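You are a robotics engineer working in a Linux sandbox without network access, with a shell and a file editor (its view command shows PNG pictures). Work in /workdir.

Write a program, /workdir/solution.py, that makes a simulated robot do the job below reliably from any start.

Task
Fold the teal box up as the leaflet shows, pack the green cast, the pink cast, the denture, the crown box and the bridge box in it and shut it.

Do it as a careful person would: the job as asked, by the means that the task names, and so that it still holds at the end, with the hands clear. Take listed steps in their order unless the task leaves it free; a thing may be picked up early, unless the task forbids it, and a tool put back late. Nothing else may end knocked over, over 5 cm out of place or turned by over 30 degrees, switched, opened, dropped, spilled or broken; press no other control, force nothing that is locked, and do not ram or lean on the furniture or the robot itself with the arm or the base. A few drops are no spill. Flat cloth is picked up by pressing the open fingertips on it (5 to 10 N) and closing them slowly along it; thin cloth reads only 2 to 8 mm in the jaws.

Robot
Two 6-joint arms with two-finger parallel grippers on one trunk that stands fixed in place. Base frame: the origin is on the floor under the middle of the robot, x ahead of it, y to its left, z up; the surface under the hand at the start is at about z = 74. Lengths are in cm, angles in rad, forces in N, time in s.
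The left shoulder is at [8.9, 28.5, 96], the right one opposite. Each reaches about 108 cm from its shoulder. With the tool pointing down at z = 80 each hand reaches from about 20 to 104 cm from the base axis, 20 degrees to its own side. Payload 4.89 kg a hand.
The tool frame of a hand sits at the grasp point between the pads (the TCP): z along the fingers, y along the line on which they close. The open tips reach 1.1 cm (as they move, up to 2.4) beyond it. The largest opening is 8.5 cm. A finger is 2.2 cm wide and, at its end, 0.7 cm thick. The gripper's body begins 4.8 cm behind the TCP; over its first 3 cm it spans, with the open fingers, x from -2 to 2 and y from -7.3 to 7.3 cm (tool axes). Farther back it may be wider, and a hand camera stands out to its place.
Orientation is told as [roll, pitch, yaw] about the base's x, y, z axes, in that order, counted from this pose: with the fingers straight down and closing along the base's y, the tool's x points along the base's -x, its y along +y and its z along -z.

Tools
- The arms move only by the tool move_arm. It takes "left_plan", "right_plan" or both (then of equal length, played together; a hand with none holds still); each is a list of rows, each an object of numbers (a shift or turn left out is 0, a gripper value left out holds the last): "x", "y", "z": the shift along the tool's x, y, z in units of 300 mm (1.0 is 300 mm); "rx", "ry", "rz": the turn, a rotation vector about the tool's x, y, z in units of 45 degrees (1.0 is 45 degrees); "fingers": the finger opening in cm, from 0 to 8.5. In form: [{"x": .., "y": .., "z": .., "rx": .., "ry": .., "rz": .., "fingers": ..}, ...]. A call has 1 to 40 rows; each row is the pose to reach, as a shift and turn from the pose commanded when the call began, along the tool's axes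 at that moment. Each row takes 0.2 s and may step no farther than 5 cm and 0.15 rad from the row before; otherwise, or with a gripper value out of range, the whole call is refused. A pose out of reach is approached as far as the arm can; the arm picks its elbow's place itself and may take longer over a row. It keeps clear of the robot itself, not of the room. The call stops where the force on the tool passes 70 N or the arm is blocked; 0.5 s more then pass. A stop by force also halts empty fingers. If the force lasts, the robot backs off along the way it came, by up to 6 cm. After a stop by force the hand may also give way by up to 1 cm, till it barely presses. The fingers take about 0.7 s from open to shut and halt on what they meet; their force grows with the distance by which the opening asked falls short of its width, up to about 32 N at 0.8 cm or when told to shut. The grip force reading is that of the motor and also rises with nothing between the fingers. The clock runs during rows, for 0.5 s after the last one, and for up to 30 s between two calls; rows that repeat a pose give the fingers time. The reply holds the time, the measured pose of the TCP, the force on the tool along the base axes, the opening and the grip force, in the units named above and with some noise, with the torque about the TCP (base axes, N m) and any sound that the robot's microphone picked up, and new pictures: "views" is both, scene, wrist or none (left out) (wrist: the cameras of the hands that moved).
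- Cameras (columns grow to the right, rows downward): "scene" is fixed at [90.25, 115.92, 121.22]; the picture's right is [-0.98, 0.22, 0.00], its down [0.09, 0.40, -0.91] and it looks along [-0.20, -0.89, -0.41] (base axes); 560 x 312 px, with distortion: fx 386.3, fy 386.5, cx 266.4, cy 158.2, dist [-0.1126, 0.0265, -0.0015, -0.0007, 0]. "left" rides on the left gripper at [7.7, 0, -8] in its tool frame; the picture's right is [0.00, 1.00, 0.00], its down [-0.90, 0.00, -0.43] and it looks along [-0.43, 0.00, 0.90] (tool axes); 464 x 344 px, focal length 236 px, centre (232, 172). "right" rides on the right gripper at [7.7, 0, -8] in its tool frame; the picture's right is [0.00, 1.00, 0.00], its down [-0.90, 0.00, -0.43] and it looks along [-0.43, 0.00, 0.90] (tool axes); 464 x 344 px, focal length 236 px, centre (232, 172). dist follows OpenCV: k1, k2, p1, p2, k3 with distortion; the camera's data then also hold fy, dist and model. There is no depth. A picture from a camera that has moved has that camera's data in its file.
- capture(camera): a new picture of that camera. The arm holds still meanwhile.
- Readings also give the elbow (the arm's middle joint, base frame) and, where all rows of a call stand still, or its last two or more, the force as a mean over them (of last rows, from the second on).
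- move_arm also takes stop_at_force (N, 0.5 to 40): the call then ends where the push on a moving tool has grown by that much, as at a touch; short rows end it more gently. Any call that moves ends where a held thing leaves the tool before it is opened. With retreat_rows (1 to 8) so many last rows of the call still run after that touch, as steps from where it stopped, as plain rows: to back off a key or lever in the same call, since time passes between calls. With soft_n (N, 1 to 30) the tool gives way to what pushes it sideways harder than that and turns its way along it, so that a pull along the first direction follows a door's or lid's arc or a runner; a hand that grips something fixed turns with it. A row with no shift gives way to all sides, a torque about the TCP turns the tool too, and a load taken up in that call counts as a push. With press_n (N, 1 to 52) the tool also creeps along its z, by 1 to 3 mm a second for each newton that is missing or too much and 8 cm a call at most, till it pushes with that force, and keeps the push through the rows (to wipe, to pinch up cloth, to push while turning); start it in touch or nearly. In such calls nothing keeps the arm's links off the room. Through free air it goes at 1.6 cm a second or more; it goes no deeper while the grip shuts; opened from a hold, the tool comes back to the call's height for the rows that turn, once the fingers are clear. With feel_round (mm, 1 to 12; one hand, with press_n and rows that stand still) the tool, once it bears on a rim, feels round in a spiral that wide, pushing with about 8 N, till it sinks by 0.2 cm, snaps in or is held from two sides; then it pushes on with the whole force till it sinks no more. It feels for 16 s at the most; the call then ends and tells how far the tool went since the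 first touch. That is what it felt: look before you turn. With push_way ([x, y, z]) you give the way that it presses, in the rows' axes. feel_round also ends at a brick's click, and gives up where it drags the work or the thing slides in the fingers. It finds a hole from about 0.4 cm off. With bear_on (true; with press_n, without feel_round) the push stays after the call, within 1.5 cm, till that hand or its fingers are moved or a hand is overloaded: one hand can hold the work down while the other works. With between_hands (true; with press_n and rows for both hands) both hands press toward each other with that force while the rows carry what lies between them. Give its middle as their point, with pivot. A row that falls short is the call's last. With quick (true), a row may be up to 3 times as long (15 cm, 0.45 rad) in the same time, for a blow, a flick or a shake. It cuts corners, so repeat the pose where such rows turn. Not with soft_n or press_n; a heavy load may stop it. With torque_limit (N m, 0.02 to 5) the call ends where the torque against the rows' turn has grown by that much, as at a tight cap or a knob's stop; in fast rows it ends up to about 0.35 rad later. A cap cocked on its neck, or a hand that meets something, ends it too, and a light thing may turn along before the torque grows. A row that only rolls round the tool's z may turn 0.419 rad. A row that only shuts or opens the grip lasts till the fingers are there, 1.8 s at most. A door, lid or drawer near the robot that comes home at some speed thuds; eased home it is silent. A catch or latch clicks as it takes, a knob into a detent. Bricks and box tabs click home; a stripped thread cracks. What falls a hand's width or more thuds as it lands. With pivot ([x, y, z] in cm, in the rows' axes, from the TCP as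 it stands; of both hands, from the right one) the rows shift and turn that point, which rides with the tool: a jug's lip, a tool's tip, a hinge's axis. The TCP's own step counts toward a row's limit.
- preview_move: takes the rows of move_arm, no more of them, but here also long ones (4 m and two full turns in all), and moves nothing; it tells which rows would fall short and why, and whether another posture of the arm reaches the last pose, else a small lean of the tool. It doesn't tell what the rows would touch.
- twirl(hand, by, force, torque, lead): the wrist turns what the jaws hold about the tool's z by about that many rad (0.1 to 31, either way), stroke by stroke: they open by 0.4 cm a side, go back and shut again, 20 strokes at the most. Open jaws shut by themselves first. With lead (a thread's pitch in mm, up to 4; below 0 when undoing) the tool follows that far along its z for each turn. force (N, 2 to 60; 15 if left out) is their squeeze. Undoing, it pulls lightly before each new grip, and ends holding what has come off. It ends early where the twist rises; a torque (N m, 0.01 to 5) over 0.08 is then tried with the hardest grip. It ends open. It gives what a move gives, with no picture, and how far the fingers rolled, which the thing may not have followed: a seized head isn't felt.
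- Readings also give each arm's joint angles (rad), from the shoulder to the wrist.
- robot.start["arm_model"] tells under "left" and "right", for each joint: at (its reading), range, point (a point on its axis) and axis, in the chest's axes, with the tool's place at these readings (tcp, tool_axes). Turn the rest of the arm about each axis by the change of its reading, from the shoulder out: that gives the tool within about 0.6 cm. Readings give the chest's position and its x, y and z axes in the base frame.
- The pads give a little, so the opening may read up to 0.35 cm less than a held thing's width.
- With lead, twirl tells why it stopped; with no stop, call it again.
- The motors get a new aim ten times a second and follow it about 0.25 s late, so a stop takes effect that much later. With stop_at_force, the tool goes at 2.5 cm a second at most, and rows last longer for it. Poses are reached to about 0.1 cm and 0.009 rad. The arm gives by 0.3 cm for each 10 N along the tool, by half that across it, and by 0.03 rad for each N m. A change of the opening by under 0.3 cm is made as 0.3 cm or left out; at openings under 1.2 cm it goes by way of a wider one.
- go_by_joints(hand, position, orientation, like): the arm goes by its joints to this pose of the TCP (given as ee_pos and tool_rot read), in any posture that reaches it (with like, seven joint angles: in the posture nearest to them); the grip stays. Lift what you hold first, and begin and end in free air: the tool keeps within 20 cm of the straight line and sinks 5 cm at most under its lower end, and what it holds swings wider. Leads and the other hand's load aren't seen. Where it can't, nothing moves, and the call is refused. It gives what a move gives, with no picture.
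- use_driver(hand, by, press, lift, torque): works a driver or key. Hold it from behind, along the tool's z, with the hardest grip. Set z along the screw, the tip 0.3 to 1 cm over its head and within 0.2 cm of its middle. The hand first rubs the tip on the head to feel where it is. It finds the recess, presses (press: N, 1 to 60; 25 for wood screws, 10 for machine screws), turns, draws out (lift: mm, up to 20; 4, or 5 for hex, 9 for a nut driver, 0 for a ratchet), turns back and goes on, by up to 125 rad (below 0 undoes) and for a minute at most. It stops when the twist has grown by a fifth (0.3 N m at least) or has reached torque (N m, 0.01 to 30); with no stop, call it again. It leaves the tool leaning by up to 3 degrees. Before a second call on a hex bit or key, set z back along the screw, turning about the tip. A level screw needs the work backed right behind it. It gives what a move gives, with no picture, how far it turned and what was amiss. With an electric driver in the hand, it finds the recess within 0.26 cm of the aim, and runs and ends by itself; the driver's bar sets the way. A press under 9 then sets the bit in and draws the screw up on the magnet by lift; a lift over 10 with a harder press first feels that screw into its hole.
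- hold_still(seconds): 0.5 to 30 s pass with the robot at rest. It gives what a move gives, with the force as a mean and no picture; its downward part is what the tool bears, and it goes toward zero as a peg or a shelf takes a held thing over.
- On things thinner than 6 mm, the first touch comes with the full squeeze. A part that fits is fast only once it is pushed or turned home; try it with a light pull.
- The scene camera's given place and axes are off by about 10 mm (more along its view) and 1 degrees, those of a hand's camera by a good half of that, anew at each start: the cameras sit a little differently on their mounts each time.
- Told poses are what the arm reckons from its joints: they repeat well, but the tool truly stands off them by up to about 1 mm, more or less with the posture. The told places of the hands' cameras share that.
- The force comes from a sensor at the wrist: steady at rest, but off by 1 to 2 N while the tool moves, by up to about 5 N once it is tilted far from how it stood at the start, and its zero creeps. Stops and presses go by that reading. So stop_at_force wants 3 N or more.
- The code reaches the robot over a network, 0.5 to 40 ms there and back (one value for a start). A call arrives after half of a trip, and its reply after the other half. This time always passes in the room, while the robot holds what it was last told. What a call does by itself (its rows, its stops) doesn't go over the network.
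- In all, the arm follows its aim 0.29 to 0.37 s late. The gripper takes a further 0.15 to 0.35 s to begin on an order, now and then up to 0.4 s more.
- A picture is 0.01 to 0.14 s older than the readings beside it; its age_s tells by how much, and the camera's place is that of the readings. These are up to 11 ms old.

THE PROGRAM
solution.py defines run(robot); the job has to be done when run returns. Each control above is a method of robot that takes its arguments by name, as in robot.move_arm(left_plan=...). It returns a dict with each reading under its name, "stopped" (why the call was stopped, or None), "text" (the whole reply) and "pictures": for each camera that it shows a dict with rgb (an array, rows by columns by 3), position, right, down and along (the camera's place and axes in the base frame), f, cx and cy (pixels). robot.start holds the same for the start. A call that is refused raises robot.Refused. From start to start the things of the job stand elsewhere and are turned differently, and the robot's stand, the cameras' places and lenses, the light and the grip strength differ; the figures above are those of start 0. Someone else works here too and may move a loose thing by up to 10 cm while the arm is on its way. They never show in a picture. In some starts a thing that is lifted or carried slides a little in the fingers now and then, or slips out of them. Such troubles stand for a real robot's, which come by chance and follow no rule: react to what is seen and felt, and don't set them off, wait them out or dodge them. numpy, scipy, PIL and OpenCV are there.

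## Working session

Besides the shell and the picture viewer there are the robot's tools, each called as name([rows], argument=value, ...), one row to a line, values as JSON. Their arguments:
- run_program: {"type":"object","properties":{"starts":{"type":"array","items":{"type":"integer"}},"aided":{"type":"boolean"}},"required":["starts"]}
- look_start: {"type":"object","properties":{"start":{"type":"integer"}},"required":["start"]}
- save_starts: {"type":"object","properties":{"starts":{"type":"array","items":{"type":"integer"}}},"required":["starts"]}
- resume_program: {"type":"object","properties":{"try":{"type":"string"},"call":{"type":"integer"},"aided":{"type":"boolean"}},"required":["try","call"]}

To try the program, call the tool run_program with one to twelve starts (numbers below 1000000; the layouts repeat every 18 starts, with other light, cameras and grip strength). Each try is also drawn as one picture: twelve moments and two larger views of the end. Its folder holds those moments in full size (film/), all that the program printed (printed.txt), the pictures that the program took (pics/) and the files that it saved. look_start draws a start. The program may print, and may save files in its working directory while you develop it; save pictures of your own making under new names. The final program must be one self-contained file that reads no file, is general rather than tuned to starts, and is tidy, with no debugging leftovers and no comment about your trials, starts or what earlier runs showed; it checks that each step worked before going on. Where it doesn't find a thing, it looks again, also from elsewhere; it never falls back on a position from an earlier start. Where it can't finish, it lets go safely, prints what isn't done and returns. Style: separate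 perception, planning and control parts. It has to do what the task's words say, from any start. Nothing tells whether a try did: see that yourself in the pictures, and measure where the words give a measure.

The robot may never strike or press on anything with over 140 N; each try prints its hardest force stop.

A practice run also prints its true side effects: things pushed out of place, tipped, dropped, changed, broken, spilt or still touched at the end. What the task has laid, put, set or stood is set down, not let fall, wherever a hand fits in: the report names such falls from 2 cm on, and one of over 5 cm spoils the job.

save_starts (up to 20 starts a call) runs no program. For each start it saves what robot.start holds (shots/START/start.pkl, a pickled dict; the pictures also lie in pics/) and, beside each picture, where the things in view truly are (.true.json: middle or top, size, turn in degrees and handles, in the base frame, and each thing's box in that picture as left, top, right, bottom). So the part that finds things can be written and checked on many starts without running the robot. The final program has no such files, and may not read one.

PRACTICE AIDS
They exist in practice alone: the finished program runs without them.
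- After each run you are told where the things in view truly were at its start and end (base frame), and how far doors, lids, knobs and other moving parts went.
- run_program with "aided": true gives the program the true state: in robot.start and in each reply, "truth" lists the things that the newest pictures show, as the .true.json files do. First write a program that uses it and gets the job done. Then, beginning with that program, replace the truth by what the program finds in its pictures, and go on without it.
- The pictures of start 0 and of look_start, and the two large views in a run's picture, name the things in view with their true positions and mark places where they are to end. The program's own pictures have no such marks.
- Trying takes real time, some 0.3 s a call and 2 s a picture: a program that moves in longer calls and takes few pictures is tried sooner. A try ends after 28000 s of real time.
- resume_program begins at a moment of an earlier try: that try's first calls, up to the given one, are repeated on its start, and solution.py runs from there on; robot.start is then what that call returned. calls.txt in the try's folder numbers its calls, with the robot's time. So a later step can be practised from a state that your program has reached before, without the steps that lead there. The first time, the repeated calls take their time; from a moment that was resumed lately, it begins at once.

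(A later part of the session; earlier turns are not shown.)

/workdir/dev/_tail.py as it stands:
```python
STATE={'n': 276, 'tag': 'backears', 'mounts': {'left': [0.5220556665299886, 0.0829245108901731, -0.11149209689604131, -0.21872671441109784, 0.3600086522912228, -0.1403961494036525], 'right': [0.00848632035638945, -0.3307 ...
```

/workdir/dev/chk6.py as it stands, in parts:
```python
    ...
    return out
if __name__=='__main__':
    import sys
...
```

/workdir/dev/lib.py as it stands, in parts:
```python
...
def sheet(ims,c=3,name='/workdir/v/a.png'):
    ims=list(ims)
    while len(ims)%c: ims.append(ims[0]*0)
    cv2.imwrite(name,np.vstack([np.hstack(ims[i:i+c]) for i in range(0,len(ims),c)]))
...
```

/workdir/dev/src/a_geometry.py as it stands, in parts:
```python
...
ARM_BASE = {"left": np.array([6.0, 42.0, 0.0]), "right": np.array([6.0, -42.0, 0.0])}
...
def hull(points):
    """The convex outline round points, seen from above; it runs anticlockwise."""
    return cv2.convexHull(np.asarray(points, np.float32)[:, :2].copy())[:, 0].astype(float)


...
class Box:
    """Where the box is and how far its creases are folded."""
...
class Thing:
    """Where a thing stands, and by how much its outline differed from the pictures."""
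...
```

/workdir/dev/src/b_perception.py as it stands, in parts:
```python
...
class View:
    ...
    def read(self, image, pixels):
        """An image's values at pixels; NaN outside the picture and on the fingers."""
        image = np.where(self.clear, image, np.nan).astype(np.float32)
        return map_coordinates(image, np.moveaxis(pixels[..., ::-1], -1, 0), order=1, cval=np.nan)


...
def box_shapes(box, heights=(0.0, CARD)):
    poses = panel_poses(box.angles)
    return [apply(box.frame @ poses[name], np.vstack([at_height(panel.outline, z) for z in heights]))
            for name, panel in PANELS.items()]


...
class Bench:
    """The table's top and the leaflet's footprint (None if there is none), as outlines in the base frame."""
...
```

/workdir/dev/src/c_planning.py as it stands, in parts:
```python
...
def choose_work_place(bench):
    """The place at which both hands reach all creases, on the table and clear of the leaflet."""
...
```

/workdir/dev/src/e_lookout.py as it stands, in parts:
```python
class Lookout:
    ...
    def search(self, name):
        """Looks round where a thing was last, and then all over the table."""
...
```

```bash
cd /workdir; cat dev/go.py dev/h.py dev/aid.py dev/o.sh dev/f.sh dev/ed.py; ls dev
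```

```text
"""python3 dev/go.py [run_folder tag] [k=v ...] [extra.py]: dev build, optionally resuming at a mark"""
import sys,json,subprocess
a=[x for x in sys.argv[1:] if '=' not in x and not x.endswith('.py')]; t=''
if a:
    st=[m for m in map(json.loads,open(f'/workdir/runs/{a[0]}/marks.jsonl')) if m['tag']==a[1]][-1]; t+=f'STATE={st!r}\n'; print('resume runs/'+a[0],'call',st['n'])
for x in sys.argv[1:]:
    if '=' in x: k,v=x.split('='); t+=f'CFG[{k!r}]={v!r}\n'
open('/workdir/dev/_tail.py','w').write(t+'\n')
subprocess.run(['python3','/workdir/dev/build.py','aid.py','h.py','_tail.py']+[x for x in sys.argv[1:] if x.endswith('.py')])
# ---- dev harness: logs perception against the truth, saves views ----
import os,time,traceback
LOG=[]; CFG=dict(box_truth=False,verbose=False)
def truth_thing(T,name):
    t=T.get(name); return None if t is None else Thing(name,*t['centre'][:2],t['foot_top_z'][0],t['yaw'])
def save(tag,views,**k):
    with open('log.pkl','ab') as f: pickle.dump(dict(tag=tag,views=[v.raw for v in views],mounts={h:m.copy() for h,m in views[0].mounts.items()} if views else None,**k),f)
def stamp(s): return f"[{s.hands.robot.n} t={s.hands.reply.get('time_s',0):.0f}]"
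def angs(a): return ' '.join(f'{SH[n]}={a[n]:.0f}' for n in SH if abs(a.get(n,0))>.6)
class DevLookout(Lookout):
    def view(s,hand):
        p=s.hands.picture(hand); T=things(s.hands.robot.last); s.hands.robot.T.update(T)
        v=View(hand,p,s.hands.where(hand),s.hands.opening(hand),s.mounts)
        v.raw=(hand,{k:p[k] for k in('rgb','position','right','down','along','f','cx','cy')},s.hands.where(hand),s.hands.opening(hand),T); return v
    def boxerr(s,tag,views,**k):
        T={}
        for v in views: T.update(v.raw[4])
        if 'teal box' not in T: print(stamp(s),tag,'box',np.round([s.box.x,s.box.y,s.box.yaw],1),angs(s.box.angles)); save(tag,views,box=vars(s.box),**k); return
        F=true_box({'truth':list(T.values())}); d=inverse(F)@s.box.frame; A=dict(s.hands.robot.ang)
        print(stamp(s),tag,f'box {F[0,3]:.1f},{F[1,3]:.1f},{yaw_of(F):.1f} err {d[0,3]:.2f},{d[1,3]:.2f},{yaw_of(d):.1f}','| true',angs(A),'| seen',angs({n:s.box.angles[n] for n in k.get('ranges') or ()}))
        save(tag,views,box=vars(s.box),true=(F[0,3],F[1,3],yaw_of(F),A),**k)
        if CFG['box_truth'] and tag=='look': s.box=Box(F[0,3],F[1,3],yaw_of(F),{n:a for n,a in A.items() if abs(a)>1.5 or n in s.box.angles})
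    def calibrate(s,views):
        super().calibrate(views); s.boxerr('calib',views); print('   mounts',*s.mounts.values())
    def follow_blank(s,hands,expected):
        s.kept=[]; old=s.view; s.view=lambda h:(s.kept.append(old(h)),s.kept[-1])[1]
        super().follow_blank(hands,expected); del s.view; print('   expected',np.round([expected.x,expected.y,expected.yaw],1),list(hands),end=' '); s.boxerr('blank',s.kept)
    def look_at_box(s,ranges=None):
        before=vars(s.box); s.kept=[]; old=s.view; s.view=lambda h:(s.kept.append(old(h)),s.kept[-1])[1]
        try: super().look_at_box(ranges)
        finally: del s.view; s.boxerr('look',s.kept[-2:],ranges=ranges,before=before); print(f'    mm {mismatch(s.kept[-2:],s.box):.2f} {len(s.kept)}v') if len(s.kept)>2 or mismatch(s.kept,s.box)>.06 else 0
    def has_box_stayed(s,view):
        m=mismatch([view],s.box); save('stayed',[view],box=vars(s.box))
        if m>.1: print(f'    stayed mm {m:.2f}')
        return super().has_box_stayed(view)
    def spot(s,name,views,afresh=False):
        ok=super().spot(name,views,afresh); T={}
        for v in views: T.update(v.raw[4])
        t=truth_thing(T,name); o=f'{stamp(s)} spot {name} {len(views)}v'
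        if t: o+=f" true {t.x:.1f},{t.y:.1f},{t.z:.1f},{t.yaw:.0f} tilt {T[name]['tilt']}"
        if ok:
            f=s.things[name]; o+=(f' err {f.x-t.x:.2f},{f.y-t.y:.2f},{wrap(f.yaw-t.yaw,KINDS[name].symmetry):.0f}' if t else f' at {f.x:.1f},{f.y:.1f},{f.yaw:.0f}')+f' m{f.misfit:.2f}'
            if is_inside(f,s.box): d=inverse(packed_frame(name,s.box))@(t or f).frame; o+=f' inbox {d[0,3]:.2f},{d[1,3]:.2f},{wrap(yaw_of(d),KINDS[name].symmetry):.0f} mis {misplacement(f,s.box):.2f}'
        else: o+=' NOT FOUND'
        print(o)
        if len(views)==1: save('spot',views,name=name,box=vars(s.box))
        return ok
class DevCarrier(Carrier):
    def inhand(s,tag,name,tr,pic):
        if pic: save(tag,[s.lookout.view(tr.hand)],name=name)
        T=things(s.hands.robot.last); o=f'{stamp(s)}   {tag} {tr.hand[0]} gap {s.hands.opening(tr.hand):.2f}'
        if name in T: o+=f" intool {np.round(apply(inverse(s.hands.where(tr.hand)),T[name]['centre']),2)} yaw {wrap(T[name]['yaw']-yaw_of(s.hands.where(tr.hand))):.0f} tilt {T[name]['tilt']}"
        print(o)
    def carry(s,name,tr):
        s.inhand('taken',name,tr,False); ok=super().carry(name,tr); s.inhand('carried' if ok else 'LOST',name,tr,not ok); return ok
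    def take(s,tr):
        ok=super().take(tr)
        if not ok: print(stamp(s),'TAKE FAILED',s.hands.opening(tr.hand),np.round((s.hands.where(tr.hand)-tr.take)[:3,3],2))
        return ok
    def set_down(s,tr):
        d=super().set_down(tr); print(stamp(s),f'  down {d:.2f}'); return d
class DevFolder(Folder):
    def work(s,step=SLOW,**ways):
        super().work(step,**ways)
        if CFG['verbose']: rep(s.hands,s.lookout.box.frame,'     w',list(ways))
def dev_job(robot,n=0,state=None):
    robot=Counted(robot,n); robot.T={}
    job=Job(robot); job.lookout=DevLookout(job.hands); job.carrier=DevCarrier(job.hands,job.lookout); job.folder=DevFolder(job.hands,job.lookout)
    if state:
        L=job.lookout; L.mounts.update({h:np.array(m) for h,m in state['mounts'].items()}); L.box=Box(**state['box']); L.bench=Bench(*map(np.array,state['bench'])); L.things={t['name']:Thing(**t) for t in state['things']}
        job.hands.aim={h:np.array(a) for h,a in state['aim'].items()}; job.hands.gap=dict(state['gap']); job.hands.clicks=state['clicks']; robot.ang=dict(state['ang'])
    return job
def mark(job,tag):
    import json
    L=job.lookout; H=job.hands
    st=dict(n=H.robot.n,tag=tag,mounts={h:m.tolist() for h,m in L.mounts.items()},box=vars(L.box),bench=[L.bench.top.tolist(),None if L.bench.leaflet is None else L.bench.leaflet.tolist()],things=[vars(t) for t in L.things.values()],aim={h:a.tolist() for h,a in H.aim.items()},gap=H.gap,clicks=H.clicks,ang=H.robot.ang)
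    with open('marks.jsonl','a') as f: f.write(json.dumps(st,default=float)+'\n')
    print(stamp(job),'==== MARK',tag,time.strftime('%H:%M:%S'))

import contextlib,sys
def run(robot):
    with open('out.txt','w',buffering=1) as f, contextlib.redirect_stdout(f):
        st=globals().get('STATE'); job=dev_job(robot,st['n'] if st else 0,st)
        try: main(job,st['tag'] if st else None)
        except Exception: traceback.print_exc(file=f)
def stages(job):
    F=job.folder
    def ready(): job.lookout.go_to_standby(); job.lookout.calibrate([job.lookout.view(h) for h in SIDE])
    return [('room',job.make_room),('ready',ready),('sides',lambda:[F.fold_side(h) for h in('right','left')]),('ears',lambda:[F.fold_ear(h,'front') for h in('right','left')]),
      ('raised',F.raise_front),('front',F.roll_front),('backears',lambda:[F.fold_ear(h,'back') for h in('right','left')]),('wings',F.fold_wings),('flap',F.fold_flap),
      ('packed',lambda:job.pack()),('shut',F.shut)]
def main(job,tag):
    S=stages(job); names=[n for n,_ in S]
    for n,f in S[names.index(tag)+1 if tag else 0:names.index(CFG.get('last','shut'))+1]: f(); mark(job,n)
# ---- dev aids ----
import pickle
np.set_printoptions(suppress=True,linewidth=220,precision=2)
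SH={'left side':'LS','right side':'RS','left front ear':'LFE','right front ear':'RFE','left back ear':'LBE','right back ear':'RBE','front wall':'FW','wall top':'WT','inner wall':'IW','back wall':'BW','lid':'LID','flap':'FLAP','left wing':'LW','right wing':'RW'}
def tname(n): return 'teal box '+{'flap':'lid flap','left wing':'left lid wing','right wing':'right lid wing'}.get(n,n)
def things(r):
    t=r.get('truth') or []
    if isinstance(t,dict): t=t.get('things',t)
    return {x['name']:x for x in t}
class Counted:
    def __init__(s,robot,n=0): s.r=robot; s.n=n; s.start=robot.start; s.Refused=robot.Refused; s.last=robot.start; s.ang={}; s.at={}
    def __getattr__(s,k):
        f=getattr(s.r,k)
        def g(**a):
            r=f(**a); s.n+=1
            if k!='preview_move':
                s.last=r; T=things(r)
                s.ang.update({n:T[tname(n)]['now'] for n in SH if tname(n) in T})
                for n in list(KINDS)+['teal box']:
                    if n not in T: continue
                    p=np.array(T[n]['centre'],float); q=s.at.get(n); s.at[n]=p
                    near=min([np.linalg.norm(np.array(r[h+'_ee_pos'])-p) for h in SIDE if h+'_ee_pos' in r] or [99])
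                    if q is not None and np.linalg.norm(p-q)>1 and near>(15 if n=='teal box' else 4.5) and s.ang.get('lid',0)<10: print('   MOVED',s.n,n,q,p,'tilt',T[n]['tilt'],f'hand {near:.0f}')
                if r.get('heard'): print('   HEARD',s.n,r['heard'])
                if r.get('stopped') and 'as much as was asked' not in r['stopped']: print('   STOPPED',s.n,r['stopped'][:110])
            return r
        return g
def true_box(r):
    T=things(r); b=T['teal box']; ang={n:T[tname(n)]['now'] for n in SH if tname(n) in T}
    P=[((0,0,.15),b['centre'])]
    for n in ang:
        p=PANELS[n]; q=p.parent; ok=True
        while q!='floor':
            ok&=q in ang; q=PANELS[q].parent
        if ok and 'wing' not in n: P.append((apply(panel_pose(p.parent,ang),vec(*p.crease,.15)),T[tname(n)]['pivot']))
    A=np.array([a for a,_ in P],float); B=np.array([a for _,a in P],float)
    s=least_squares(lambda v:np.r_[(apply(flat_pose(v[0],v[1],74,v[2]),A)-B)[:,:2].ravel(),.1*wrap(v[2]-b['yaw'])],[*b['centre'][:2],b['yaw']])
    return flat_pose(s.x[0],s.x[1],74,s.x[2])
def rep(H,box,tag,hands=('left','right'),names=None):
    r=H.robot.last; T=things(r); o=f"[{H.robot.n}] {tag} t={H.reply.get('time_s',0):.0f}"
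    if 'teal box' in T:
        d=inverse(box)@true_box(r); o+=f" box {d[0,3]:.2f},{d[1,3]:.2f},{yaw_of(d):.1f} z{T['teal box']['centre'][2]} tl{T['teal box']['tilt']}"
    for h in hands:
        t=apply(inverse(box)@H.where(h),(0,0,tip_reach(min(8.5,H.opening(h)))))
        o+=f" |{h[0]} {np.round(t,2)} F{np.round(box[:3,:3].T@H.force(h),1)} M{np.round(box[:3,:3].T@np.array(H.reply[h+'_moment'])*100)} g{H.opening(h):.2f}"
    o+=' | '+' '.join(f"{SH[n]}={T[tname(n)]['now']:.0f}" for n in (names or SH) if tname(n) in T and (names or abs(T[tname(n)]['now'])>.6))
    print(o)
def raised(w,dz): return (shifted(w[0],dz*Z),w[1])
#!/bin/bash
# dev/o.sh run_folder : compact log
sed -e 's/ z74.. tl0//' -e 's/  */ /g' -e 's/ M\[[^]]*\]//g' -e 's/\[ /[/g' -e 's/ \]/]/g' /workdir/runs/$1/out.txt | grep -v 'held thing left' | cut -c1-${2:-200}
#!/bin/bash
# dev/f.sh NNN : troubles only
for d in /workdir/runs/$1_*; do r=$(basename $d); echo "== $r $(grep -o 'MARK [a-z]*' $d/out.txt | tail -1)"; /workdir/dev/o.sh $r 170 | grep -E 'Trouble|MOVED|LOST|FAILED|NOT FOUND|STOPPED|^[<A-Za-z].*(Error|Failure|Refused)|mm 0.[2-9]' | uniq | head -${2:-6}; done
def sub(p,a,b):
    import glob
    p=glob.glob('/workdir/dev/src/'+p+'*.py')[0] if len(p)==1 else '/workdir/dev/'+p
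    s=open(p).read(); assert s.count(a)==1,(p,a,s.count(a)); open(p,'w').write(s.replace(a,b))
_tail.py
aid.py
benches.pkl
blobs.pkl
build.py
chk1.py
chk2.py
chk3.py
chk4.py
chk5.py
chk6.py
chk7.py
e1.py
e2.py
e3.py
e4.py
e5.py
e6.py
e7.py
ed.py
f.sh
fold.py
fold2.py
go.py
h.py
kin.py
layout.py
lib.py
lib0.py
map.npy
map2.py
mg.py
mosaic.py
mounts.pkl
o.sh
p2.py
p3.py
pack.py
q1.py
q2.py
q3.py
q4.py
q5.py
q6.py
q7.py
q8.py
q9.py
r1.py
r2.py
r3.py
r4.py
r5.py
r6.py
r7.py
r8.py
r9.py
rect.py
s1.py
s2.py
s3.py
src
src_old1
src_old2
t1.py
t10.py
t11.py
t12.py
t13.py
t2.py
t3.py
t4.py
t5.py
t6.py
t7.py
t8.py
t9.py
tabs.py
u1.py
u2.py
u3.py
v1.py
v2.py
v3.py
zoom.py
```

```bash
cd /workdir; cat dev/v3.py; dev/f.sh 048 12; ls runs | tail -22; nproc
```

```text
def main(job,tag):
    H=job.hands; L=job.lookout; F=job.folder; edge=WING_EDGE; hand='left'
    N=['left wing','back wall']
    def R(t): rep(H,L.box.frame,t,['left'],N)
    for name,holding,force,dz,slow,more in VARS:
        print('=====',name,force,dz,slow,more)
        F.come_down(hand, plan_bite(edge, -0.7), holding, force); H.picture('left')
        lev=dz
        if dz is None:
            H.press(hand,4); lev=(H.aim[hand]-L.box.frame@plan_bite(edge,-.7)[0])[2,3]+3*GIVE; print('level',round(lev,2),np.round(H.force(hand),1))
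        W=lambda w:F.work(left=[above(p,lev) for p in w])
        W([plan_bite(edge, -0.5)] * 3); R('start')
        unloaded, outward = H.force(hand), L.box.frame[:3, :3] @ vec(*edge.outward, 0)
        for bite in steps(0.2, 1.2, 0.25):
            W([plan_bite(edge, bite)] * 3)
            push = (H.force(hand) - unloaded) @ outward; R(f'bite {bite}')
            if push > 1.5:
                bite += (6 - push) / 20
                break
        w=plan_scoop(edge,bite+more)
        if slow: W([edge_pose(edge,(bite+more*k/3,.12*k),(bite-.5,0)) for k in(1,2,3)]+w[:5])
        else: W(w[:5])
        R('lifted'); W(w[5:]); R('end')
        F.work(left=[beside(w[-1],-2.5,0,0)]); F.withdraw('left'); L.look_at_box({'back wall':(0,30)})
wide=(tips_against(vec(0,4.3,CARD),Z,tool_axes(-Y,14),8.5),8.5); now=plan_hold("right", 3.5, -0.5, 18, gap=6)
VARS=[('now',now,30,0,0,0),('now',now,30,None,0,0),('now',now,30,None,1,0),('now',now,30,None,1,.15),('now',now,30,0,1,.15),('wide',wide,30,.1,0,0)]
== 048_start101 MARK shut
 MOVED 47 denture [55.7 -3.1 75.] [53.8 4.9 75.] tilt 0 hand 7
[49 t=109] TAKE FAILED 8.51 [0.02 -0. 0.02]
[133 t=265] LOST l gap 4.22 intool [-0.65 0.02 3.69] yaw 158 tilt 0
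 MOVED 134 teal box [53.9 0.2 74.2] [51.5 5.4 74.2] tilt 0 hand 62
[428 t=952] spot crown box 1v true 49.4,10.9,74.3,136 tilt 0 NOT FOUND
== 048_start102 MARK raised
Trouble while trying to lock the front wall: the hands did not get through (None).
<run_path>.Failure: could not lock the front wall
== 048_start103 MARK shut
== 048_start104 MARK ears
 MOVED 100 teal box [51.9 4.3 74.2] [36.4 1.5 74.1] tilt 0 hand 36
 MOVED 101 teal box [36.4 1.5 74.1] [36.9 -0.1 74.2] tilt 0 hand 33
 MOVED 107 pink cast [108.8 59.1 76.7] [107. 59. 75.3] tilt 180 hand 12
Trouble while trying to raise the front wall: something is under the fingers.
<run_path>.Failure: could not raise the front wall
== 048_start105 MARK raised
Trouble while trying to lock the front wall: the hands did not get through (None).
<run_path>.Failure: could not lock the front wall
== 048_start106 MARK shut
== 048_start107 MARK raised
Trouble while trying to lock the front wall: something is under the fingers.
<run_path>.Failure: could not lock the front wall
== 048_start108 MARK wings
Trouble while trying to fold the lid's flap: the hands did not get through (None).
<run_path>.Failure: the left hand did not get through (None)
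== 048_start109 MARK raised
 MOVED 38 bridge box [58.4 2.1 75.1] [52.5 3.6 75.1] tilt 0 hand 10
 MOVED 39 bridge box [52.5 3.6 75.1] [50.7 4. 75.1] tilt 0 hand 8
[41 t=90] TAKE FAILED 6.19 [0.06 0.02 0.02]
Trouble while trying to lock the front wall: something is under the fingers.
<run_path>.Failure: could not lock the front wall
== 048_start110 MARK backears
<run_path>.Failure: could not fold the lid's wings
== 048_start111 MARK shut
== 048_start112 MARK raised
Trouble while trying to lock the front wall: the hands did not get through (None).
<run_path>.Failure: could not lock the front wall
043_start6
044_start10
045_start10
046_start10
047_start10
048_start101
048_start102
048_start103
048_start104
048_start105
048_start106
048_start107
048_start108
048_start109
048_start110
048_start111
048_start112
049_start102
050_start102
051_start102
052_start110
053_start110
2
```

```bash
cd /workdir; cat dev/s3.py dev/lib.py; cat dev/s1.py | head -60; dev/o.sh 048_start110 200 | grep -n -E 'look|MARK' | head -14
```

```text
exec(open('/workdir/dev/lib.py').read())
import json,os
if not os.path.exists('/workdir/dev/benches.pkl'):
    B={}
    for s,d,m,V in surveys():
        b=find_blank(V); b=calibrate(m,[(fit_box(V,b),V)])[0]; B[s%18]=(find_table(V,b),find_leaflet(V,b),vars(b),{n:vars(true_thing(d['truth'],n)) for n in KINDS if n in d['truth']})
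    pickle.dump(B,open('/workdir/dev/benches.pkl','wb'))
B=pickle.load(open('/workdir/dev/benches.pkl','rb'))
for k in sorted(B):
    bench=Bench(*B[k][:2]); w=choose_work_place(bench); P=[(w.x,w.y,w.yaw)]
    D=lambda h,x,y:np.linalg.norm(spread(P,np.array([(x,y)]))[0,0]-ARM_BASE[h][:2])
    print(k,P,np.round([81-D('left',-3.5,35),66-D('right',20,-3),D('left',-25,0)-33,D('right',0,-33)-27]),'edge',round(-clearance(bench.top,spread(P,SCOOP_SITES)).max(),1),'leaf',round(bench.from_leaflet(spread(P,np.vstack([BLANK_RIM,HAND_ROOM]))).min(),1),len(B[k][3]))
import glob,pickle,time,sys
for _f in sorted(glob.glob('/workdir/dev/src/[abc]*.py')): exec(compile(open(_f).read(),_f,'exec'))
np.set_printoptions(suppress=True,linewidth=220,precision=2)
def surveys(): 
    for f in sorted(glob.glob('/workdir/runs/03[89]*/survey.pkl')):
        d=pickle.load(open(f,'rb')); m={h:np.zeros(6) for h in SIDE}
        yield int(f.split('start')[1].split('/')[0]),d,m,[View(h,p,T,8.5,m) for h,p,T in d['shots']]
def err(b,T):
    d=inverse(T)@b.frame; return np.r_[d[:2,3],yaw_of(d)]
def draw(view,box=None,s=2,edges=None):
    im=cv2.resize(view.rgb.astype(np.uint8)[:,:,::-1],None,fx=s,fy=s,interpolation=cv2.INTER_CUBIC)
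    cs,_=cv2.findContours(cv2.resize((~view.clear).astype(np.uint8),None,fx=s,fy=s),0,1); cv2.drawContours(im,cs,-1,(255,0,255),1)
    if box is not None:
        for sh in box_shapes(box,(CARD,)): cv2.polylines(im,[np.round((view.project(sh)+.5)*s*8-4).astype(np.int32)],True,(0,0,255),1,cv2.LINE_AA,3)
        e=find_box_edges(view,box,3)
        for p in e.seen: cv2.circle(im,tuple(np.round((p+.5)*s-.5).astype(int)),1,(0,255,255),-1)
    return im
def sheet(ims,c=3,name='/workdir/v/a.png'):
    ims=list(ims)
    while len(ims)%c: ims.append(ims[0]*0)
    cv2.imwrite(name,np.vstack([np.hstack(ims[i:i+c]) for i in range(0,len(ims),c)]))
def logs(pattern,tags=None):
    for f in sorted(glob.glob('/workdir/runs/'+pattern+'/log.pkl')):
        with open(f,'rb') as fh:
            while True:
                try: d=pickle.load(fh)
                except EOFError: break
                if tags and d['tag'] not in tags: continue
                d['run']=f.split('/')[-2]; d['V']=[View(h,p,T,g,d['mounts']) for h,p,T,g,_ in d['views']]; d['T']={}
                for v in d['views']: d['T'].update(v[4])
                yield d
def true_thing(T,name):
    t=T.get(name); return None if t is None else Thing(name,*t['centre'][:2],t['foot_top_z'][0],t['yaw'])
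def crop(view,thing,r=50,s=3,extra=None):
    im=view.rgb.astype(np.uint8)[:,:,::-1].copy()
    c=view.project(thing.place+Z).round().astype(int)
    big=cv2.resize(im,None,fx=s,fy=s,interpolation=cv2.INTER_CUBIC)
    if extra is not None:
        cs,_=cv2.findContours(cv2.resize(extra.astype(np.uint8),None,fx=s,fy=s,interpolation=0),cv2.RETR_LIST,1); cv2.drawContours(big,cs,-1,(0,255,0),1)
    big=cv2.copyMakeBorder(big,300*s,300*s,300*s,300*s,0); x,y=(np.clip(c,-200,600)+300)*s
    return big[y-r*s:y+r*s,x-r*s:x+r*s]
exec(open('/workdir/dev/lib.py').read())
ims=[]
for d in logs('046*',['spot']):
    n=d['name']; v=d['V'][0]; t=true_thing(d['T'],n)
    if t is None or t.z<74.2 or n not in('bridge box','denture'): continue
    oth=[true_thing(d['T'],m) for m in KINDS if m!=n and m in d['T']]
    hue=KINDS[n].hue
    col=(np.abs(v.tint) > 0.11) & (np.abs(wrap(np.angle(v.tint, deg=True) - hue)) < 24)
    ims+= [crop(v,t,55,4,col),crop(v,t,55,4,v.cover([t.corners]))]
    print(n,apply(inverse(Box(**d['box']).frame),v.camera()[:3,3]))
sheet(ims[:4],4)
47:[146 t=286] ==== MARK room 05:14:09
50:[150 t=297] ==== MARK ready 05:14:20
51:[165 t=331] look box 52.5,4.1,-59.6 err 0.08,-0.04,-0.0 | true RS=91 RFE=-34 RBE=-34 | seen RS=94
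52:[180 t=363] look box 52.7,4.0,-59.6 err 0.05,-0.03,0.0 | true LS=91 RS=91 LFE=-32 RFE=-34 LBE=-32 RBE=-34 | seen LS=92
53:[180 t=363] ==== MARK sides 05:15:48
54:[193 t=390] look box 54.7,4.5,-48.8 err 0.07,-0.02,0.1 | true LS=91 RS=92 LFE=-32 RFE=54 LBE=-32 RBE=-34 | seen RS=95 RFE=360
55:[206 t=418] look box 54.7,4.5,-48.8 err 0.06,-0.00,-0.0 | true LS=84 RS=92 LFE=83 RFE=54 LBE=-32 RBE=-34 | seen LS=85 LFE=84
56:[206 t=418] ==== MARK ears 05:16:53
57:[221 t=449] look box 54.9,4.6,-48.7 err 0.05,0.00,0.1 | true LS=84 RS=82 LFE=83 RFE=76 LBE=-32 RBE=-34 FW=38 WT=13 IW=1 | seen FW=38 IW=14
58:[221 t=449] ==== MARK raised 05:17:28
60:[250 t=499] look box 54.9,4.6,-48.9 err 0.08,0.10,0.1 | true LS=90 RS=90 LFE=90 RFE=90 LBE=-32 RBE=-34 FW=90 WT=91 IW=88 | seen FW=89
61:[250 t=499] ==== MARK front 05:18:28
62:[263 t=526] look box 54.9,4.7,-48.9 err 0.10,0.02,0.1 | true LS=90 RS=90 LFE=90 RFE=90 LBE=-32 RBE=86 FW=90 WT=91 IW=88 | seen RS=94 RBE=95
63:[276 t=553] look box 54.9,4.7,-48.9 err 0.10,0.03,0.1 | true LS=90 RS=90 LFE=90 RFE=90 LBE=85 RBE=86 FW=90 WT=91 IW=88 | seen LS=91 LBE=90
```

```bash
cd /workdir; cat > dev/w1.py <<'EOF'
exec(open('/workdir/dev/lib.py').read())
B=pickle.load(open('/workdir/dev/benches.pkl','rb'))
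S=2.6
def px(p): p=np.asarray(p,float); return np.round(np.stack([(85-p[...,1])*S,(135-p[...,0])*S],-1)).astype(np.int32)
def canvas(k,bench):
    im=np.full((int(125*S),int(140*S),3),90,np.uint8)
    cv2.fillPoly(im,[px(bench.top)],(235,235,235)); cv2.polylines(im,[px(bench.leaflet)],True,(0,0,0),1)
    for h,c in(('left',(255,0,0)),('right',(0,0,255))): cv2.circle(im,tuple(px(ARM_BASE[h][:2])),int(87*S),c,1)
    cv2.putText(im,str(k),(5,20),0,.7,(255,255,255),2); return im
COL={'green cast':(0,160,0),'pink cast':(120,150,255),'denture':(0,0,200),'crown box':(0,0,120),'bridge box':(200,0,0)}
def blank(im,b,c): 
    for s in box_shapes(b,(0,)): cv2.polylines(im,[px(s[:,:2])],True,c,1)
if __name__=='__main__':
    ims=[]
    for k in sorted(B):
        bench=Bench(*B[k][:2]); im=canvas(k,bench); blank(im,Box(**B[k][2]),(160,160,0)); blank(im,choose_work_place(bench),(190,190,190))
        for n,t in B[k][3].items(): cv2.fillPoly(im,[px(hull(Thing(**t).corners))],COL[n])
        ims.append(im)
    sheet(ims,5)
EOF
python3 dev/w1.py
```

```text
(no output)
```

View /workdir/v/a.png

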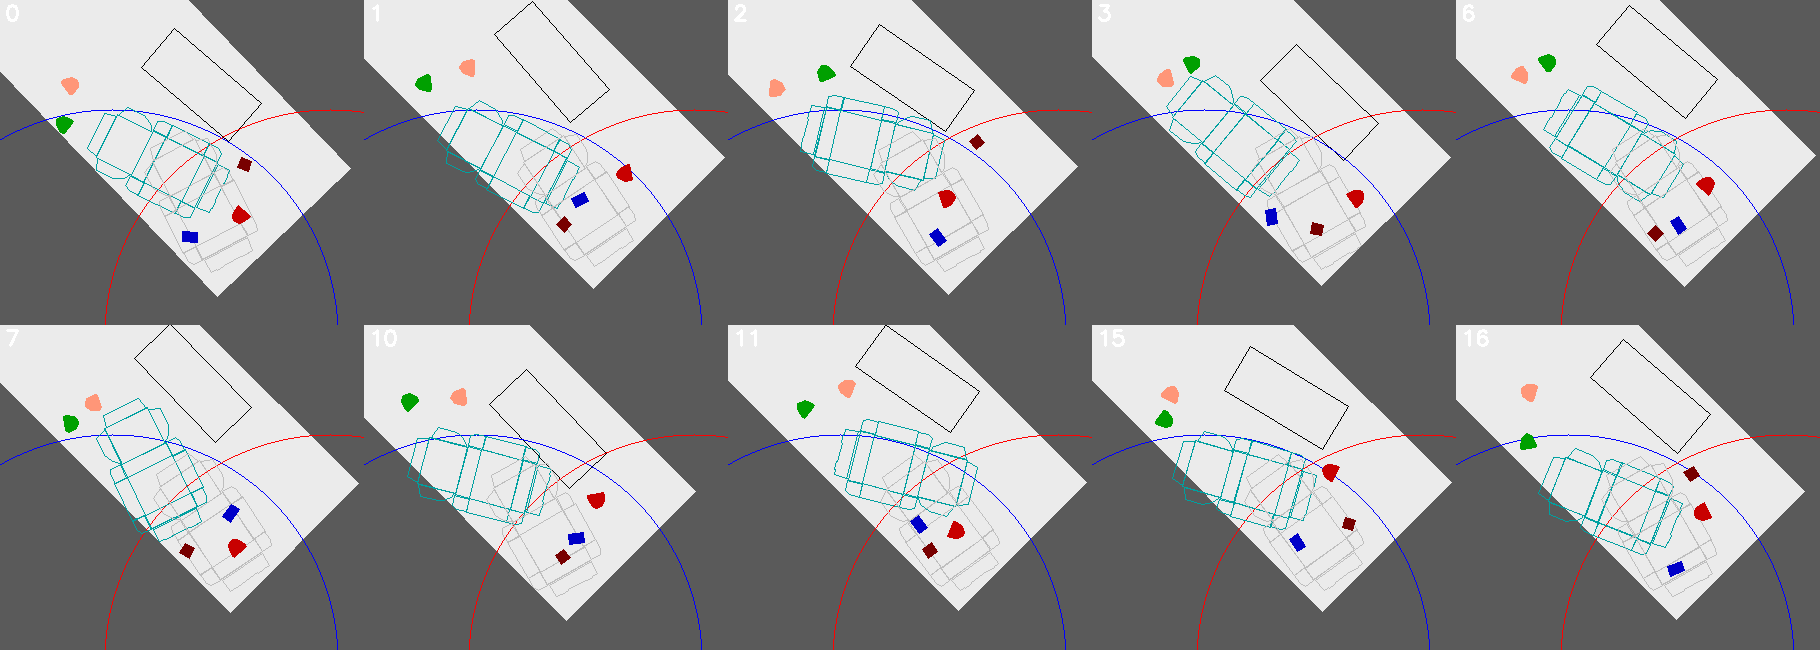

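```bash
cd /workdir; cat > dev/slides.py <<'EOF'
import re,glob,sys,numpy as np
for f in sorted(glob.glob(f'/workdir/runs/{sys.argv[1]}_*/out.txt')):
    o=[];name=None;t=None
    for l in open(f):
        m=re.search(r'spot (\w+)',l)
        if m: name=m.group(1)
        m=re.search(r'(taken|carried|LOST) (\w) gap ([\d.]+)(?: intool \[([^]]*)\] yaw (\S+) tilt (\S+))?',l)
        if m:
            p=np.array(m.group(4).split(),float) if m.group(4) else np.full(3,np.nan)
            if m.group(1)=='taken': t=p
            else:
                d=np.linalg.norm(p-t); o.append(f"{name[:2]}{m.group(2).upper()}:{d:.1f}"+(f"/t{m.group(6)}" if m.group(6) not in('0','1','2',None) else '')+('!LOST' if m.group(1)=='LOST' else ''))
        m=re.search(r'down (\S+)',l)
        if m and abs(float(m.group(1)))>.35 and o: o[-1]+=f'(dn{m.group(1)})'
    print(f.split('/')[-2][4:],' '.join(o))
EOF
python3 dev/slides.py 048; grep -A14 -B3 LOST runs/048_start101/out.txt | cut -c1-190
```

```text
start101 crR:0.1 brR:0.1 deR:0.0 grL:2.0!LOST grL:0.1(dn1.88) grL:0.0 piL:0.1 grR:0.1 piR:0.1 deR:0.0 crR:0.0 brR:0.0
start102 brR:0.2 crR:0.1 deR:0.1 piL:0.1 grL:0.1
start103 crR:0.1 deR:0.2 brR:0.1 piL:0.1 grL:0.0 grR:0.1 piR:0.0 deR:0.0 crR:0.1 brR:0.1
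start104 brR:0.1 crR:0.3 deR:0.1 grL:0.5(dn0.64) piL:0.8/t62(dn1.78) piL:0.0/t86(dn1.17) piL:0.0/t180
start105 brR:0.1 crR:0.1 deR:0.1 grL:0.2(dn0.40) piL:0.0
start106 brR:0.1 deR:0.1 crR:0.1 grL:0.1 piL:0.1 grR:0.1 piR:0.1 deR:0.0 crR:0.1 brR:0.0(dn1.08) brR:0.0 brR:0.1
start107 brR:0.0 crR:0.1 deR:0.1 piL:0.0 grL:0.0
start108 brR:0.1 deR:0.2 crR:0.0 grL:0.1 piL:0.1
start109 crR:0.1 brR:0.1 deR:0.1 grL:0.0 piL:0.1
start110 brR:0.1 deR:0.1 crR:0.1 piL:0.2 grL:0.1
start111 brR:0.1 crR:0.0 deR:0.0 piL:0.1 grL:0.1 grR:0.1 piR:0.0 deR:0.1 crR:0.1 brR:0.1
start112 brR:0.1 crR:0.1 deR:0.1 grL:0.1 piL:0.1
[126 t=246] spot green cast 1v true 103.4,56.0,74.0,142 tilt 0 err 0.00,0.07,2 m0.08
[129 t=253]   taken l gap 6.40 intool [-0.28 -0.57  1.83] yaw 143 tilt 2
   STOPPED 131 stopped in row 3 (left hand): the held thing left the tool; the commanded pose is now the measured one
[133 t=265]   LOST l gap 4.22 intool [-0.65  0.02  3.69] yaw 158 tilt 0
[133 t=265]   taken l gap 4.22 intool [-0.65  0.02  3.69] yaw 158 tilt 0
   MOVED 134 teal box [53.9  0.2 74.2] [51.5  5.4 74.2] tilt 0 hand 62
[135 t=276]   carried l gap 4.16 intool [-0.62  0.02  3.74] yaw 158 tilt 0
[136 t=277]   down 1.88
[139 t=281] spot green cast 1v true 104.7,56.3,74.0,161 tilt 0 err 0.04,-0.01,1 m0.09
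[141 t=282] spot green cast 1v true 104.7,56.3,74.0,161 tilt 0 err 0.04,0.03,1 m0.09
[144 t=289]   taken l gap 5.82 intool [-0.09 -0.24  1.68] yaw 162 tilt 0
[146 t=302]   carried l gap 5.79 intool [-0.11 -0.26  1.66] yaw 162 tilt 0
[147 t=304]   down 0.05
[150 t=308] spot green cast 1v true 59.2,-26.0,74.0,104 tilt 0 err 0.10,0.07,1 m0.09
[152 t=314] spot pink cast 1v true 111.1,39.9,74.0,161 tilt 0 err 0.01,0.01,1 m0.09
[155 t=321]   taken l gap 5.70 intool [-0.21 -0.1   1.72] yaw 170 tilt 0
[156 t=328]   carried l gap 5.70 intool [-0.15 -0.15  1.75] yaw 170 tilt 0
[157 t=330]   down 0.08
```

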